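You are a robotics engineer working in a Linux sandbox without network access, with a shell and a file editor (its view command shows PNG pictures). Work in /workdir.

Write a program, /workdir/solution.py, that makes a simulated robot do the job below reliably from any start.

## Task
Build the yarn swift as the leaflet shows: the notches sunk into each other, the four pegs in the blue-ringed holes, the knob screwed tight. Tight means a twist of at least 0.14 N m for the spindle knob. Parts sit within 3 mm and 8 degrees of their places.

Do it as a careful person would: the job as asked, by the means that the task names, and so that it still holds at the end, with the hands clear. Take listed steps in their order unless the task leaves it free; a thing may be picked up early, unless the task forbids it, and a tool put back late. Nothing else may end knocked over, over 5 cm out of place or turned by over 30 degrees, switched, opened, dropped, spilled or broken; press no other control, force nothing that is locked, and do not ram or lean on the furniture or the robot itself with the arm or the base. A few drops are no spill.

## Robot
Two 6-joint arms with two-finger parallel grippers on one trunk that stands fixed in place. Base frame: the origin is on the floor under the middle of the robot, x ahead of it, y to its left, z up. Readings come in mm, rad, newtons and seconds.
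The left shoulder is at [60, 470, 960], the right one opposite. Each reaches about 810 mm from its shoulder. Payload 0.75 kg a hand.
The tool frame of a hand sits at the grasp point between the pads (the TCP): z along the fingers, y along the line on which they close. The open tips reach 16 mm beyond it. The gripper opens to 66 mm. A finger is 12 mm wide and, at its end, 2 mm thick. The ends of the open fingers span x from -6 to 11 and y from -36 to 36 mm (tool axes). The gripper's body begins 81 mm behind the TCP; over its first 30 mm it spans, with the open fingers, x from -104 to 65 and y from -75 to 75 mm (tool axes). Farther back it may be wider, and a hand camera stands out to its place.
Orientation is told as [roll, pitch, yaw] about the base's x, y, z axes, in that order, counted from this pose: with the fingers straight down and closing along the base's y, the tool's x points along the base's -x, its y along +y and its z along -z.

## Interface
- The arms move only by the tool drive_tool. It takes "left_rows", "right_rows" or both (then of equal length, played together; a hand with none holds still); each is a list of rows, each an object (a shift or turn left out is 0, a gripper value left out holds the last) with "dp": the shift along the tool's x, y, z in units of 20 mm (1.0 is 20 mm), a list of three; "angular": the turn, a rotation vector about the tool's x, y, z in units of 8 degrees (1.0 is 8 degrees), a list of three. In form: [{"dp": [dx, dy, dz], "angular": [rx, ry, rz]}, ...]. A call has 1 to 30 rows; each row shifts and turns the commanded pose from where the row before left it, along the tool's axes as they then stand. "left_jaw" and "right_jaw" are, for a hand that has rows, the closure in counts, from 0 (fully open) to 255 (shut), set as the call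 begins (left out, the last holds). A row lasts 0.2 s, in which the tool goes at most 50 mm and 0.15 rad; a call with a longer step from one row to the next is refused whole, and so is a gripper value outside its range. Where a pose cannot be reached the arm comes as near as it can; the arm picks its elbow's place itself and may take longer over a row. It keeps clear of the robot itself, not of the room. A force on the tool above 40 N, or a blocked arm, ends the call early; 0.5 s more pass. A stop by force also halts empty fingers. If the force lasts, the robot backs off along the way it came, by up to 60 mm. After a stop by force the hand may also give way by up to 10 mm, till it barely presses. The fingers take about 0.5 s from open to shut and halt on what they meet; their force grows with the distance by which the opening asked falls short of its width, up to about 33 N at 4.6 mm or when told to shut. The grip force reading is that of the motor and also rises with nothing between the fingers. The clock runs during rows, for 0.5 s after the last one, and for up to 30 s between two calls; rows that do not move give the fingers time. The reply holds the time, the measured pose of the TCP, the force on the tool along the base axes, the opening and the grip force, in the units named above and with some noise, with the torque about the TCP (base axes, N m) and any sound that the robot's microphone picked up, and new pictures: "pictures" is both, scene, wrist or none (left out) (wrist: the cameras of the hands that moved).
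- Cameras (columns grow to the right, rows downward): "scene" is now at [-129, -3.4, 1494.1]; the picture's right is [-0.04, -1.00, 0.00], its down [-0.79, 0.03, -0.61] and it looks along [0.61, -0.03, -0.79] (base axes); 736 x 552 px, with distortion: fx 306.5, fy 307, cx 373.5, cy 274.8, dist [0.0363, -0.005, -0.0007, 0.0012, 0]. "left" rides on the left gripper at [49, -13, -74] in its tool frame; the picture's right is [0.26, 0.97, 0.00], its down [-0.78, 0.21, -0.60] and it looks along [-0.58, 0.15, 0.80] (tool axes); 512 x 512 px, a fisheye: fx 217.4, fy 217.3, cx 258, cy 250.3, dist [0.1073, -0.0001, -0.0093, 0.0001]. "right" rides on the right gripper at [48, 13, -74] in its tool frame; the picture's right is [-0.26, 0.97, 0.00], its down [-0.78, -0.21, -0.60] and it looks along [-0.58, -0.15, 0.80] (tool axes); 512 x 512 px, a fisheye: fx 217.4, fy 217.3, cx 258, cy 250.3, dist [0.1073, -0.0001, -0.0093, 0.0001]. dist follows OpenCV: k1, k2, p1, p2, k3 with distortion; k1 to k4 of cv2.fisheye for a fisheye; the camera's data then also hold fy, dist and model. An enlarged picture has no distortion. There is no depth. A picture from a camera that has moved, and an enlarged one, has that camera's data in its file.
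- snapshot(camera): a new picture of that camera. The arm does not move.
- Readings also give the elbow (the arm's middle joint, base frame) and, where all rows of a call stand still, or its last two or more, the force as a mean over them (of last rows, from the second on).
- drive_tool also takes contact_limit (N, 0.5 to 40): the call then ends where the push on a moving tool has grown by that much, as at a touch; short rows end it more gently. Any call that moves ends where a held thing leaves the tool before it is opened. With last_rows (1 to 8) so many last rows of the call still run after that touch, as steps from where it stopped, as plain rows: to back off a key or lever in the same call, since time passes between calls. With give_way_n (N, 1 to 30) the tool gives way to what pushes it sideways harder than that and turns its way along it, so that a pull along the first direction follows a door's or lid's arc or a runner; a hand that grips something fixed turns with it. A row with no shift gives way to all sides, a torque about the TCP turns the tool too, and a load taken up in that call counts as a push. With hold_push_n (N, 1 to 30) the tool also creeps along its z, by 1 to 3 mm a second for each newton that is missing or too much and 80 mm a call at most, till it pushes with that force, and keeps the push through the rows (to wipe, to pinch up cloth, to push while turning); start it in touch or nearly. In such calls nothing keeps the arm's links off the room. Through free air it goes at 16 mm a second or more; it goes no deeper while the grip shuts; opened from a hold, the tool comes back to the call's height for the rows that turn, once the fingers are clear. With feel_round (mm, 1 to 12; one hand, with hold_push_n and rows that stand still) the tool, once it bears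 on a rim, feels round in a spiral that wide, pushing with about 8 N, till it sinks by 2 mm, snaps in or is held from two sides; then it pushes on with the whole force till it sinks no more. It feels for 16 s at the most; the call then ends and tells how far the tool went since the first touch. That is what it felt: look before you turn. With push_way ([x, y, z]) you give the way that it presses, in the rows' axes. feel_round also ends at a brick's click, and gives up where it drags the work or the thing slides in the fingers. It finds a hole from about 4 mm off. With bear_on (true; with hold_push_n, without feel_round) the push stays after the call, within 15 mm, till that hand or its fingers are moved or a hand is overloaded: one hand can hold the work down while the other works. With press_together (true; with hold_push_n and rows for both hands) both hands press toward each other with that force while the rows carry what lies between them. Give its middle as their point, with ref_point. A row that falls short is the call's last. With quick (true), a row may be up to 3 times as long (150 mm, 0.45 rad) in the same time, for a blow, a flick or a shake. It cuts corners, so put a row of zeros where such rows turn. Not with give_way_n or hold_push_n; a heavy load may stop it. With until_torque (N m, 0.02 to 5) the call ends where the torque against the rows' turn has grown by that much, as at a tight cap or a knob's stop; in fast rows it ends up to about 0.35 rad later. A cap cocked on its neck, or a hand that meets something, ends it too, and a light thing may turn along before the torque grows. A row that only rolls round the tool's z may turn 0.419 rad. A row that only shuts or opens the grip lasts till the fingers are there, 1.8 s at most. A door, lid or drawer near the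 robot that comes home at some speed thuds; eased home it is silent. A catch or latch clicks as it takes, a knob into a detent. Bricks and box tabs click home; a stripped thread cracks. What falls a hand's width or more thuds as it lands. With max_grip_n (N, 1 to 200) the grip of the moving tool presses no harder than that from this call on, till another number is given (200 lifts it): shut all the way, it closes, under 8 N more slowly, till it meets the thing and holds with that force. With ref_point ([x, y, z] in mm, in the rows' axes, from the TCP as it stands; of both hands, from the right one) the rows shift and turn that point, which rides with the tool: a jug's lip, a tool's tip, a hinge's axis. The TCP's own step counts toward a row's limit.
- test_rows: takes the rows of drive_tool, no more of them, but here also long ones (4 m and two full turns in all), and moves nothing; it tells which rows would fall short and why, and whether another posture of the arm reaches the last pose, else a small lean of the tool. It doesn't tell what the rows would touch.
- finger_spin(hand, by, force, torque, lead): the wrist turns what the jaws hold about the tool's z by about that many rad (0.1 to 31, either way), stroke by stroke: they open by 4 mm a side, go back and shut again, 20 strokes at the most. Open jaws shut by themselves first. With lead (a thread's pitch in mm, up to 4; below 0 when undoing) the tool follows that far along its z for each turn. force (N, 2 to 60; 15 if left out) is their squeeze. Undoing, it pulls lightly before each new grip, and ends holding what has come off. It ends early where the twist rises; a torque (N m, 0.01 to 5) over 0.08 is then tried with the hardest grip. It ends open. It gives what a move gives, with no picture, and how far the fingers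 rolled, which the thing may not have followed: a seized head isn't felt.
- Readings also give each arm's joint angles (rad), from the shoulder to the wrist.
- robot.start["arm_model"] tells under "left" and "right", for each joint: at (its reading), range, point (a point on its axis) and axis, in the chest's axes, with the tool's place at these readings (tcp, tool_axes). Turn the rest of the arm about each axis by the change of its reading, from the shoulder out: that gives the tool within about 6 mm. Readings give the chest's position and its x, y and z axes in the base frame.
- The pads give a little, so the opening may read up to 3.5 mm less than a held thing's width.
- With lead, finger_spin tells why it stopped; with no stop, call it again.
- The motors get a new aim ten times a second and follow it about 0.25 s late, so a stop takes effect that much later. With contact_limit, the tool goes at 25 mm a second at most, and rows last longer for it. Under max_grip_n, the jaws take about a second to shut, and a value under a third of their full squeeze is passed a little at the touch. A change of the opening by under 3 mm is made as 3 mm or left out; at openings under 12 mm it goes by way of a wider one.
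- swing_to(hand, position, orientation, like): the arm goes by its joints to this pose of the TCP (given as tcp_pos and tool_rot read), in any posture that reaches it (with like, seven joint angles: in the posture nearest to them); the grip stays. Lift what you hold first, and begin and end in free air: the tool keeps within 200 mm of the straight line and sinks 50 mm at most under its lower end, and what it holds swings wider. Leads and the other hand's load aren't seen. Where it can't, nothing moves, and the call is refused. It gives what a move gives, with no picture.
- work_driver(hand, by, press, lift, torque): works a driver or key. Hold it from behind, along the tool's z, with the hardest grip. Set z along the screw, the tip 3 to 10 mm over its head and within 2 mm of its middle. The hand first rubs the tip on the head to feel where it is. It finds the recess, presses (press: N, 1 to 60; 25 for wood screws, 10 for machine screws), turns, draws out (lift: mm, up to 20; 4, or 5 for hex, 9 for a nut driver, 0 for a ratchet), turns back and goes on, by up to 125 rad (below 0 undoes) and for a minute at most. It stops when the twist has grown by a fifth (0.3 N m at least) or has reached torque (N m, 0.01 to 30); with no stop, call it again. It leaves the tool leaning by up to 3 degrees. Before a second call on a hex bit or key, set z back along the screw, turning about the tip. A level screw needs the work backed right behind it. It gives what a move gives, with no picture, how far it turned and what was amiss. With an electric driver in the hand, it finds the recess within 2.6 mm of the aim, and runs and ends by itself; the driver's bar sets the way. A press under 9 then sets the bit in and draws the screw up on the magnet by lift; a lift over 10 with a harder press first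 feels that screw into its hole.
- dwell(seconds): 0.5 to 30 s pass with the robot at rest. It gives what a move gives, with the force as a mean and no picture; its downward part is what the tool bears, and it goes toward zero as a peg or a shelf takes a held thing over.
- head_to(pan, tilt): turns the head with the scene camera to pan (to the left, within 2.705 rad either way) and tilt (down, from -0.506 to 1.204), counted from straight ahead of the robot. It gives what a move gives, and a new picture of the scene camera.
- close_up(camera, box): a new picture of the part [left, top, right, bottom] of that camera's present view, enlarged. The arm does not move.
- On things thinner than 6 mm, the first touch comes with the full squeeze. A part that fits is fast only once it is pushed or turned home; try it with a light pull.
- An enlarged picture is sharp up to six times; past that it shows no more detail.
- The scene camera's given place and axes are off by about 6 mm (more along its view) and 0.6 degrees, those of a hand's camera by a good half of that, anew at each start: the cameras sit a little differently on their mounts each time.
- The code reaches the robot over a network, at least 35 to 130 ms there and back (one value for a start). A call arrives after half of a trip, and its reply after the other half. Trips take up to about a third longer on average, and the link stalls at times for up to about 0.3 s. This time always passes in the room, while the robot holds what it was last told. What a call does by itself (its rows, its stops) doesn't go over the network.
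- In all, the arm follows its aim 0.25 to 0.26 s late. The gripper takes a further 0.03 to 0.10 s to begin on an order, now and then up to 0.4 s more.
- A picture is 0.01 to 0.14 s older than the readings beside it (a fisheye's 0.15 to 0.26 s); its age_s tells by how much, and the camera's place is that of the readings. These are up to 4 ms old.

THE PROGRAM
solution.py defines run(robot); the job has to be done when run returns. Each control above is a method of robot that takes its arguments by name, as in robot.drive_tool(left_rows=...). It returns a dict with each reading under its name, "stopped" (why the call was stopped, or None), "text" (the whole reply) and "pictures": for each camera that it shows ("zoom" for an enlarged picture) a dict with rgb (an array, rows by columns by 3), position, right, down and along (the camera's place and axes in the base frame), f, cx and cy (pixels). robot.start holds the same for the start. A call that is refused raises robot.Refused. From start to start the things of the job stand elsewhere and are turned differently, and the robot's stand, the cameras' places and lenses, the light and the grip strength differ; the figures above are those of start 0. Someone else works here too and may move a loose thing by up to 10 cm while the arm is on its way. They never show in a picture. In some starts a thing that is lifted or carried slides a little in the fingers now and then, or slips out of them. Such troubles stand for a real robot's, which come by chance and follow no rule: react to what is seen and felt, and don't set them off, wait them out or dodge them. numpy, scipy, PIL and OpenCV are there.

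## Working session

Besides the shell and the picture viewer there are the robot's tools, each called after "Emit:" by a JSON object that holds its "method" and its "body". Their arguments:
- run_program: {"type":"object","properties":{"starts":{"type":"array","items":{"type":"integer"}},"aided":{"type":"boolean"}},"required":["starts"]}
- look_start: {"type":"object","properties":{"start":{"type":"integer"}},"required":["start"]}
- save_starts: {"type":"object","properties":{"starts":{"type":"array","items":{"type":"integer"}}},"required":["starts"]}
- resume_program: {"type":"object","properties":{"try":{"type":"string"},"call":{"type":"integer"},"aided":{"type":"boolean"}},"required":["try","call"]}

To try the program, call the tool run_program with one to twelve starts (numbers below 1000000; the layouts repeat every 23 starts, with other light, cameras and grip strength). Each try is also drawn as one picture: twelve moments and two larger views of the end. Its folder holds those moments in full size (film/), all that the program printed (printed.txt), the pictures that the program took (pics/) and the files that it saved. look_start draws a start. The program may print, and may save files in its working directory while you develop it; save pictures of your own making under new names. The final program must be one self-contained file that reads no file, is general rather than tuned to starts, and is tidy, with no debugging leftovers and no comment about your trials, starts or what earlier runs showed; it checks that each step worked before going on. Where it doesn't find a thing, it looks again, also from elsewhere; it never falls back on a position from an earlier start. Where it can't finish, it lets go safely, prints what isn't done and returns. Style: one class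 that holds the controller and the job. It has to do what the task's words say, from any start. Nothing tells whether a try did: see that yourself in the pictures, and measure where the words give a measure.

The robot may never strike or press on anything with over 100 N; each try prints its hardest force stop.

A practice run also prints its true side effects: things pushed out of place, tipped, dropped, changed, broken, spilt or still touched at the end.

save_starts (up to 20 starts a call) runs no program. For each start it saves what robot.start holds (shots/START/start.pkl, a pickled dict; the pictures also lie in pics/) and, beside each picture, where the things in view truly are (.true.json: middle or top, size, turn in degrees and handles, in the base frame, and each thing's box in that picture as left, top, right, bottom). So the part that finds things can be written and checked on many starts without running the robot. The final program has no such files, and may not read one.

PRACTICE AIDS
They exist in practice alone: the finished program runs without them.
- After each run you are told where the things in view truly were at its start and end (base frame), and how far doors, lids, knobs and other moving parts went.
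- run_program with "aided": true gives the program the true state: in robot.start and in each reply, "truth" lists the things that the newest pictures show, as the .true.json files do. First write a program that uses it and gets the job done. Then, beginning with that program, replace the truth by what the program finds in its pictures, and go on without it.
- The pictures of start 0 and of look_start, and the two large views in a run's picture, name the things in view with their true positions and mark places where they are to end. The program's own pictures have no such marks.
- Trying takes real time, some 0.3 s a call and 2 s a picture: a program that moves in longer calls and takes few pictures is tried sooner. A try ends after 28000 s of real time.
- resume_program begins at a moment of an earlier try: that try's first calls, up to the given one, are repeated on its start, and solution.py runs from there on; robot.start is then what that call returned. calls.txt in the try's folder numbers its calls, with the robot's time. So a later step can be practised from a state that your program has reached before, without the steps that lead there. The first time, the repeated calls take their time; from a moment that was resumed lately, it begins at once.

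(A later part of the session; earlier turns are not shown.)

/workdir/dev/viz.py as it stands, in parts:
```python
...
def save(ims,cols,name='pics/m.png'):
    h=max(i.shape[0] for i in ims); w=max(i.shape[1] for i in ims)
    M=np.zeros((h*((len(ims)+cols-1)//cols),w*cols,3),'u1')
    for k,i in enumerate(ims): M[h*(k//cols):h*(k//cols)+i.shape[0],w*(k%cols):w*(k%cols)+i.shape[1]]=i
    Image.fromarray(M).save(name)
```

```bash
cd /workdir; sed -n 158,300p runs/076_start181/out.txt | cut -c1-170
```

```text
[136] STEP lower arm t 261.4
[136] TAKE lower arm left cost 2.0 at [-0 0 12] z [0.21 -0.00 -0.98] cpu 17
[138] travel [1.0 -0.3 -2.7 0.0 0.4 -0.0] F [2 -2 0] gap 45.4
[139] travel [0.3 -1.1 0.8 -0.0 0.1 -0.2] F [-4 1 1] gap 53.8
[140] look left hand [0.0 0.1 0.6 -0.1 -0.0 -0.0] | lower arm 0.95 [-0.6 -0.4 -0.0 -0.0 -0.0 0.3] 
[141]   move [1.1 -0.7 0.4 -0.2 -0.4 0.5] F [0 -0 2] gap 53.8
[142]   move [0.3 -0.2 0.2 -0.1 0.1 -0.1] F [-4 0 0] gap 53.8
[143] look left hand [0.0 0.0 0.0 0.0 -0.1 -0.0] | lower arm 0.99 [-0.2 0.1 0.0 -0.0 -0.0 -0.1] 
[144]   move [-2.0 0.1 0.4 0.4 0.6 -0.0] F [-3 -0 1] gap 53.8
[145]   move [0.3 -0.3 0.0 0.2 -0.0 -0.2] F [2 -0 -1] gap 53.8
[146]   gap  F [4 -0 2] gap 29.6
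[147]   move [-0.9 0.0 -2.9 0.1 0.5 -0.0] F [0 -0 -3] gap 29.6
[148] look left hand [-0.0 -0.0 -0.0 0.0 0.0 0.0] | lower arm 1.00 [-0.1 -0.1 0.0 -0.0 0.3 -0.0] 
[150] travel [-2.0 0.9 -2.4 0.1 0.1 -0.0] F [-4 6 -1] gap 29.6 h [-1.7 1.4 57.6]
[151] look left hand [0.3 0.3 -0.5 0.0 0.0 -0.0] | long foot 1.00 [0.1 0.4 -0.0 -0.0 -0.0 -0.2] | lower arm 0.79 [-0.0 -0.0 -0.0 -0.1 -0.0 -0.0] 
[152]   move [-0.2 1.0 1.3 -0.2 -0.2 0.1] F [-0 -1 -1] gap 29.6 h [0.1 0.9 45.3]
[153] look left hand [0.1 0.1 -0.1 0.0 -0.0 0.0] | lower arm 0.79 [-0.0 0.0 0.0 0.1 -0.0 0.0] 
[154]   move [-0.0 1.3 -0.3 0.2 0.1 0.1] F [-4 7 -2] gap 29.6 h [0.3 1.4 43.7]
[155]   move [-0.1 -0.8 -1.2 -0.2 -0.0 -0.1] F [1 -3 0] gap 29.6 h [-0.3 -0.8 42.8]
[156]   move [0.5 -1.3 5.5 -0.3 -0.2 -0.0] F [-0 2 -2] gap 29.6 h [0.2 -1.5 49.5]
[157]   move [-0.2 -0.7 -1.3 -0.1 0.0 0.0] F [2 -3 1] gap 29.6 h [-0.4 -0.6 39.2]
[158]   move [-0.1 -1.2 1.4 -0.2 -0.0 -0.0] F [0 1 -1] gap 29.6 h [-0.5 -1.2 31.6]
[159]   move [-0.2 -0.7 2.1 -0.5 -0.2 -0.1] F [0 -1 1] gap 29.6 h [-0.3 -0.8 24.7]
[160]   move [0.1 -1.6 1.5 -0.4 -0.2 0.1] F [-2 4 -1] gap 29.6 h [-0.3 -1.7 17.2]
[161]   move [0.5 -2.0 1.3 -0.2 -0.0 -0.1] F [-0 -0 -0] gap 29.6 h [-0.1 -2.2 4.5]
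[162]   move [0.8 -2.5 6.1 -0.4 -0.1 -0.2] F [-2 3 -1] gap 29.6 h [0.0 -2.8 4.1]
[163]   move [0.2 -0.4 -1.0 0.1 0.0 -0.2] F [1 -0 -3] gap 29.6 h [0.2 -3.2 9.1]
[164] look left hand [0.0 -0.1 0.1 -0.0 -0.0 -0.0] | long foot 0.98 [1.9 -1.9 0.0 0.0 -0.0 0.3] | lower arm 0.79 [-0.0 0.0 0.0 0.1 -0.0 -0.0] 
[165]   move [0.4 -0.3 1.1 -0.3 -0.2 -0.2] F [0 -0 -0] gap 29.6 h [0.5 -0.9 9.2]
[166]   move [0.7 -0.9 3.0 -0.0 -0.1 -0.2] F [-3 6 2] gap 29.6 h [0.6 -1.4 1.0]
[166] LOWERED 18 calls
[166] RELEASE lower arm [0.6 -1.4 1.0 -0.1 -0.1 -0.2]
[168]   gap  F [2 -4 0] gap 42.6
[169]   move [-0.5 -0.6 0.7 -0.0 0.1 -0.3] F [1 -1 -2] gap 42.6
[170] look left hand [-0.3 0.1 0.5 0.0 0.1 -0.0] | long foot 1.00 [2.4 -1.6 0.0 -0.0 -0.0 0.3] | lower arm 0.82 [-0.0 -0.0 0.2 -0.0 -0.1 -0.3] 
[170]   locate lower arm long foot [0.81 307.00] [-0.1 -0.0 0.3 -0.2 -0.0 0.0] at [405 -17 790]
[170] STEP upper arm t 325.1
[170] TAKE upper arm left cost 2.5 at [-0 0 15] z [0.21 0.00 -0.98] cpu 19
[171] travel [3.6 -1.3 0.5 -0.1 -0.4 0.2] F [5 -2 -1] gap 53.6
[172] look left hand [0.1 0.0 0.5 0.0 -0.0 0.0] | upper arm 0.99 [-0.2 0.0 0.0 0.0 0.0 0.0] | lower arm 0.00 [0.0 0.0 0.0 0.0 0.0 0.0] 
[173]   move [4.0 -1.3 2.6 -0.0 -0.1 -0.0] F [0 0 1] gap 53.6
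[174]   move [1.1 -0.4 -1.0 0.2 0.2 -0.1] F [4 -1 -2] gap 53.6
[175] look left hand [0.0 0.0 0.0 0.0 0.0 0.0] | upper arm 0.48 [0.0 0.0 0.0 0.0 0.0 0.0] | lower arm 0.00 [0.0 0.0 0.0 0.0 0.0 0.0] 
[176]   move [-0.6 1.3 -0.1 0.2 0.2 -0.3] F [-0 -0 1] gap 53.6
[177]   move [0.5 0.1 0.8 -0.2 -0.2 -0.3] F [-2 1 -0] gap 53.6
[178]   gap  F [-1 0 -0] gap 29.3
[179]   move [-1.7 0.3 -2.9 -0.0 0.4 0.1] F [1 -0 -4] gap 29.3
[180] look left hand [0.0 0.0 0.0 0.0 0.0 0.0] | upper arm 0.62 [0.8 -0.1 0.7 -0.4 -0.3 0.1] | lower arm 0.00 [0.0 0.0 0.0 0.0 0.0 0.0] 
[181] travel [-1.5 -1.9 -0.8 0.0 -0.1 -0.0] F [-0 -1 0] gap 29.3 h [1.5 -2.0 50.2]
[182] look left hand [0.1 0.0 0.5 -0.0 -0.0 -0.0] | long foot 0.82 [0.3 0.8 0.0 0.0 0.0 -0.2] | upper arm 0.62 [-0.7 0.2 -0.3 0.7 0.1 0.0] | lower arm 0.81 [0.0 -0.1 0.1 
[183]   move [-0.6 -0.8 5.0 -0.2 -0.4 -0.1] F [0 0 7] gap 29.3 h [0.7 -0.6 40.0]
[184]   locate upper arm left [0.59 275.00] [0.9 -0.2 0.3 -0.6 -0.1 -0.0] at [406 -19 831]
[184] look left hand [-0.1 -0.0 -0.1 -0.0 -0.0 0.0] | upper arm 0.57 [0.5 -0.2 0.3 -0.6 -0.1 -0.0] | lower arm 0.83 [-0.0 -0.0 0.0 0.1 0.0 -0.1] 
[185]   move [0.0 -1.7 5.2 -0.8 -0.1 0.1] F [0 1 7] gap 29.3 h [2.0 -0.5 40.2]
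[186]   move [-0.0 -1.9 5.2 -0.7 -0.5 -0.1] F [-2 1 12] gap 29.3 h [2.1 -0.4 40.3]
[187]   move [-0.0 -1.8 5.2 -0.7 -0.4 0.2] F [0 0 12] gap 29.3 h [2.0 -0.4 40.3]
[188]   move [0.1 -1.9 9.0 -0.9 -0.5 0.1] F [-1 2 14] gap 29.3 h [2.2 -0.3 40.3]
[189]   move [-1.2 2.3 -5.8 0.5 0.3 -0.0] F [3 -4 -2] gap 29.3 h [-0.6 -0.9 40.4]
[190] look left hand [0.1 -0.0 0.0 0.0 0.0 0.0] | long foot 0.85 [0.0 -0.4 0.0 -0.0 0.0 0.1] | upper arm 0.61 [0.2 0.0 0.0 0.0 -0.0 -0.0] | lower arm 0.81 [-0.0 0.0 0.0 0
[191]   move [-1.2 3.0 -3.9 0.6 0.3 -0.1] F [-4 4 5] gap 29.3 h [-3.5 -0.4 40.4]
[192]   move [-0.1 1.8 -4.0 0.3 0.2 -0.0] F [-0 -1 8] gap 29.3 h [-1.9 0.4 40.3]
[193]   move [-0.6 2.3 -4.1 0.5 0.3 -0.0] F [1 0 -3] gap 29.3 h [-2.6 -0.0 40.2]
[194]   move [-0.1 2.1 -3.2 0.4 0.2 -0.0] F [1 -2 -3] gap 29.3 h [-2.2 0.4 41.1]
[195]   move [1.6 -0.1 8.0 -0.2 -0.1 0.1] F [-4 7 13] gap 29.3 h [0.6 1.5 40.1]
[196]   move [-0.3 1.8 -3.7 0.5 0.4 -0.0] F [-1 -1 -3] gap 29.3 h [-1.4 1.6 42.4]
[197] look left hand [-0.0 -0.0 -0.0 -0.0 0.0 0.0] | long foot 0.85 [-0.0 0.1 -0.0 -0.0 0.0 -0.0] | upper arm 0.61 [-0.6 0.2 -0.0 0.5 -0.1 0.0] | lower arm 0.82 [-0.0 -0.
[198]   move [-1.3 2.9 -3.0 0.5 0.4 0.2] F [-4 5 -1] gap 29.3 h [-1.9 -0.5 41.2]
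[199]   move [0.6 0.4 -2.6 0.1 0.1 0.1] F [-2 1 1] gap 29.3 h [1.2 0.7 41.5]
[200]   move [0.0 0.7 -0.1 0.3 0.2 0.2] F [-1 1 -3] gap 29.3 h [0.6 0.2 44.1]
[201]   move [2.7 -2.7 4.8 -0.4 -0.2 0.2] F [-4 7 9] gap 29.3 h [5.0 1.9 39.9]
[202]   move [3.6 -3.8 9.2 -0.9 -0.7 0.1] F [4 -5 4] gap 29.3 h [6.5 2.5 40.2]
[203]   move [1.7 -3.0 4.7 -0.5 -0.3 0.1] F [-1 2 -2] gap 29.3 h [10.0 3.4 50.9]
[204] look left hand [-0.0 -0.0 -0.0 0.0 -0.0 -0.0] | long foot 0.94 [0.0 0.1 -0.0 0.0 0.0 0.0] | upper arm 0.60 [0.1 -0.0 0.2 -0.1 -0.1 0.0] | lower arm 0.81 [0.0 -0.0 -
[205]   move [2.3 -3.1 -2.6 -0.4 -0.4 0.3] F [4 -6 -2] gap 29.3 h [2.3 1.5 41.6]
[206]   move [-0.1 0.3 -3.7 0.4 0.1 -0.2] F [4 -4 -2] gap 29.3 h [-1.9 0.0 40.4]
[207]   move [-0.6 -0.9 -1.5 -0.2 0.2 0.1] F [5 -7 -2] gap 29.3 h [-0.7 -0.9 42.6]
[208]   move [-0.3 0.3 -1.4 0.2 0.1 0.0] F [3 -3 -4] gap 29.3 h [-1.9 -0.2 42.7]
[209]   move [1.7 -1.9 6.3 -0.4 -0.3 0.1] F [-0 1 5] gap 29.3 h [0.9 1.2 40.1]
[210]   move [0.1 -0.4 1.7 0.1 0.1 -0.1] F [1 -1 -2] gap 29.3 h [1.3 1.2 47.7]
[211]   locate upper arm left [0.58 275.00] [0.6 -0.2 0.2 -0.5 -0.0 -0.0] at [408 -19 838]
[211] look left hand [-0.0 -0.0 0.1 -0.0 -0.0 0.0] | long foot 0.81 [0.0 0.1 0.0 0.0 0.0 -0.0] | upper arm 0.57 [0.2 -0.1 0.1 -0.1 -0.1 -0.0] | lower arm 0.81 [-0.0 0.0 0
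[212]   move [0.1 0.5 0.5 -0.1 0.2 0.0] F [-4 6 -1] gap 29.3 h [-0.5 1.6 44.6]
[213]   move [1.0 -0.3 4.5 -0.3 -0.0 0.0] F [-3 5 6] gap 29.3 h [0.6 2.3 40.1]
[214]   move [2.3 -2.3 8.9 -0.6 -0.4 0.1] F [-2 2 12] gap 29.3 h [3.1 3.1 40.0]
[215]   move [-0.1 0.2 0.9 0.1 0.0 0.0] F [-0 0 -4] gap 29.3 h [2.8 3.1 46.9]
[216] look left hand [-0.0 -0.0 0.0 0.0 -0.0 0.0] | long foot 0.83 [-0.2 -0.0 0.0 0.0 0.0 0.1] | upper arm 0.61 [-0.1 0.1 -0.1 0.4 -0.0 -0.0] | lower arm 0.83 [0.0 -0.0 0
[217]   move [-0.8 1.2 -1.0 0.3 0.0 -0.1] F [4 -7 -2] gap 29.3 h [-1.5 -1.9 43.0]
[218]   move [-0.1 -0.1 -0.3 0.0 0.0 -0.1] F [-4 6 -2] gap 29.3 h [0.0 -1.6 43.7]
[219]   move [0.8 -1.5 5.2 -0.3 -0.2 0.0] F [-4 4 7] gap 29.3 h [1.8 -1.1 40.0]
[220]   move [2.2 -3.0 8.9 -0.8 -0.5 -0.0] F [-0 1 11] gap 29.3 h [3.8 -0.2 39.9]
[221]   move [-0.1 0.3 0.4 0.0 -0.1 0.0] F [1 -1 -4] gap 29.3 h [3.4 -0.1 46.3]
[222] look left hand [0.0 -0.1 -0.1 0.0 0.0 -0.0] | long foot 0.86 [0.2 -0.0 -0.0 -0.0 -0.0 -0.0] | upper arm 0.60 [-0.0 -0.1 0.1 -0.4 0.0 0.0] | lower arm 0.82 [0.0 0.1 
[223]   move [0.7 0.4 -1.5 0.3 -0.0 0.3] F [1 -0 -0] gap 29.3 h [-0.3 0.9 42.4]
[224]   move [-0.0 -1.1 -0.8 -0.1 0.2 -0.0] F [3 -5 -2] gap 29.3 h [1.1 -0.4 43.1]
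[225]   move [0.7 -0.4 0.3 -0.2 -0.3 -0.1] F [1 -2 -2] gap 29.3 h [0.7 0.6 44.2]
[226]   move [0.7 -0.2 -1.1 0.0 -0.2 -0.2] F [-3 5 -1] gap 29.3 h [0.4 0.6 42.8]
[227]   move [1.6 -1.1 6.3 -0.6 -0.3 0.0] F [-3 4 8] gap 29.3 h [1.7 1.3 40.2]
[228]   move [0.8 -1.0 0.5 0.1 -0.1 0.0] F [1 -1 -3] gap 29.3 h [2.7 1.8 46.7]
[229] look left hand [-0.0 -0.0 -0.1 -0.0 -0.0 0.0] | long foot 0.83 [0.1 0.1 -0.0 0.0 0.0 0.0] | upper arm 0.61 [-0.0 0.1 -0.0 0.4 -0.1 -0.0] | lower arm 0.83 [-0.0 -0.0
[230]   move [0.3 -1.4 0.6 0.1 -0.2 -0.0] F [-2 3 0] gap 29.3 h [3.4 2.0 44.8]
[231]   move [-0.4 -0.2 -0.1 0.0 -0.0 -0.1] F [4 -8 -3] gap 29.3 h [2.0 1.6 44.1]
[232]   move [0.2 -0.8 4.9 -0.6 -0.2 0.0] F [0 0 11] gap 29.3 h [3.1 2.0 40.0]
[233]   move [0.5 -1.3 9.0 -0.6 -0.2 -0.1] F [-4 4 7] gap 29.3 h [3.5 2.2 40.0]
[234]   move [0.0 2.0 2.3 0.2 0.2 -0.0] F [-0 -1 -3] gap 29.3 h [1.4 2.6 48.3]
[235] look left hand [0.0 -0.0 -0.0 0.0 0.0 0.0] | long foot 0.84 [-0.1 -0.1 -0.0 -0.0 0.0 0.0] | upper arm 0.61 [0.1 -0.1 0.1 -0.2 -0.1 -0.0] | lower arm 0.82 [-0.0 0.0 
[236]   move [0.2 0.7 1.0 -0.3 -0.0 0.2] F [4 -6 -2] gap 29.3 h [-2.5 -1.6 45.0]
[237]   move [-0.5 1.8 4.1 0.0 0.2 0.0] F [-3 4 4] gap 29.3 h [-4.0 -2.0 40.1]
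[238]   move [0.9 0.2 9.0 -0.4 -0.3 0.1] F [-4 8 7] gap 29.3 h [-1.9 -1.1 40.1]
[239]   move [0.1 1.6 2.7 -0.1 0.1 -0.0] F [2 -4 -3] gap 29.3 h [-3.4 -0.6 48.8]
[240]   locate upper arm left [0.60 273.00] [0.6 -0.1 0.1 -0.3 -0.1 -0.0] at [405 -14 839]
[240] look left hand [-0.0 0.1 -0.0 -0.0 -0.0 -0.0] | long foot 0.88 [-0.0 0.0 -0.0 -0.0 -0.0 -0.0] | upper arm 0.59 [-0.3 0.0 -0.0 -0.0 -0.0 0.0] | lower arm 0.80 [-0.0 
[241]   move [0.5 2.1 2.3 0.2 0.1 0.1] F [-4 5 -1] gap 29.3 h [-4.0 3.0 46.4]
[242]   move [0.1 -0.2 2.4 -0.2 -0.1 -0.0] F [-2 4 0] gap 29.3 h [-1.7 2.0 46.6]
[243]   move [-1.0 1.1 -1.6 0.3 0.2 -0.0] F [-4 5 -2] gap 29.3 h [-3.5 1.3 42.5]
[244]   move [-0.7 0.8 -1.5 0.2 0.1 -0.0] F [-1 2 -2] gap 29.3 h [-3.0 1.5 42.6]
[245]   move [0.4 -1.2 6.2 -0.6 -0.2 -0.0] F [-0 0 12] gap 29.3 h [-0.5 2.1 39.9]
[246]   move [0.0 0.0 0.4 0.1 0.0 -0.1] F [0 -1 -4] gap 29.3 h [-0.6 2.1 46.3]
[247] look left hand [-0.0 -0.0 0.1 -0.0 -0.0 0.0] | long foot 0.85 [-0.2 -0.2 0.0 -0.0 0.0 0.0] | upper arm 0.61 [-0.1 -0.0 0.1 -0.1 -0.0 -0.0] | lower arm 0.81 [0.0 -0.
[248]   move [0.7 2.2 -0.5 -0.0 0.2 -0.1] F [-4 6 -0] gap 29.3 h [0.1 -0.8 43.3]
[249]   move [-0.2 0.9 -0.3 -0.0 0.1 -0.1] F [-4 5 0] gap 29.3 h [1.1 -2.0 43.5]
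[250]   move [0.2 0.4 -0.0 -0.1 0.1 -0.1] F [-3 5 -1] gap 29.3 h [1.7 -1.8 43.9]
[251]   move [1.1 -1.0 5.3 -0.3 -0.5 0.5] F [0 -0 6] gap 29.3 h [3.4 -1.1 40.2]
[252]   move [2.6 -2.8 8.8 -0.7 -0.5 0.1] F [-1 1 10] gap 29.3 h [5.7 -0.2 40.0]
[253]   move [0.7 -1.0 2.6 -0.2 -0.2 -0.0] F [3 -3 -3] gap 29.3 h [6.8 0.3 48.6]
[254]   locate upper arm left [0.57 276.00] [0.1 0.0 0.0 0.1 -0.0 -0.0] at [409 -24 839]
[254] look left hand [0.0 -0.0 -0.0 -0.0 -0.0 -0.0] | long foot 0.88 [0.2 -0.1 0.0 -0.0 0.0 -0.0] | upper arm 0.56 [0.2 0.1 -0.1 0.4 -0.0 0.0] | lower arm 0.82 [0.0 -0.0 
[255]   move [1.0 1.7 -0.3 0.2 0.1 0.1] F [2 -3 -3] gap 29.3 h [-1.4 1.4 43.7]
[256]   move [0.8 -3.0 5.9 -0.5 -0.4 0.1] F [-2 3 -3] gap 29.3 h [3.3 0.1 49.9]
[257]   move [-0.9 0.5 -2.3 0.2 -0.0 0.1] F [-2 1 -2] gap 29.3 h [-0.8 -0.7 41.7]
[258]   move [-0.1 -0.3 2.7 0.1 -0.0 0.0] F [-2 3 -2] gap 29.3 h [0.2 -0.2 46.8]
[259]   move [0.5 -1.2 2.3 -0.5 -0.3 0.0] F [-0 0 6] gap 29.3 h [1.5 0.2 40.1]
[260]   move [1.3 -2.5 8.7 -0.8 -0.5 0.1] F [-1 2 10] gap 29.3 h [3.1 0.7 39.8]
[261]   move [-0.7 0.7 -1.1 0.1 0.0 -0.1] F [1 -2 -3] gap 29.3 h [2.1 0.2 44.7]
[261] LOWERED 81 calls
[261] SETBACK Setback('the upper arm does not go down') 
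[261] RECOVER
[262]   move [-0.1 0.1 -1.4 -0.0 0.0 0.0] F [1 -2 -4] gap 29.3
[263]   move [0.2 0.0 0.3 -0.1 -0.1 0.1] F [0 -1 -3] gap 29.3
[269]   locate long foot None [0.96 138.00] [0.0 -0.9 -0.0 0.0 0.0 -0.0] at [406 -17 740]
[269]   locate lower arm long foot [0.91 147.00] [0.1 0.2 0.0 -0.0 -0.0 -0.1] at [406 -17 790]
[269] TURNS [0.0 -0.9 -0.0 0.0 0.0 -0.0] 44.8
[269] SURVEY missing set() cpu 27
[269] STEP upper arm t 456.4
```

```bash
cd /workdir; cat dev/mont.py; python - <<'E'
from PIL import Image
ims=[Image.open(f'runs/076_start181/o{n}.jpg') for n in (172,175,180,182)]
w,h=ims[0].size
m=Image.new('RGB',(2*w,2*h))
for i,im in enumerate(ims): m.paste(im,((i%2)*w,(i//2)*h))
m.save('/tmp/m.jpg',quality=90)
E
```

```text
import sys
from PIL import Image
out=sys.argv[1]; cols=int(sys.argv[2]); sc=float(sys.argv[3]); fs=sys.argv[4:]
ims=[Image.open(f).convert('RGB') for f in fs]
ims=[i.resize((int(i.width*sc),int(i.height*sc)),Image.LANCZOS) for i in ims]
w=max(i.width for i in ims);h=max(i.height for i in ims)
M=Image.new('RGB',(w*cols,h*((len(ims)+cols-1)//cols)))
for k,i in enumerate(ims): M.paste(i,(w*(k%cols),h*(k//cols)))
M.save(out)
```

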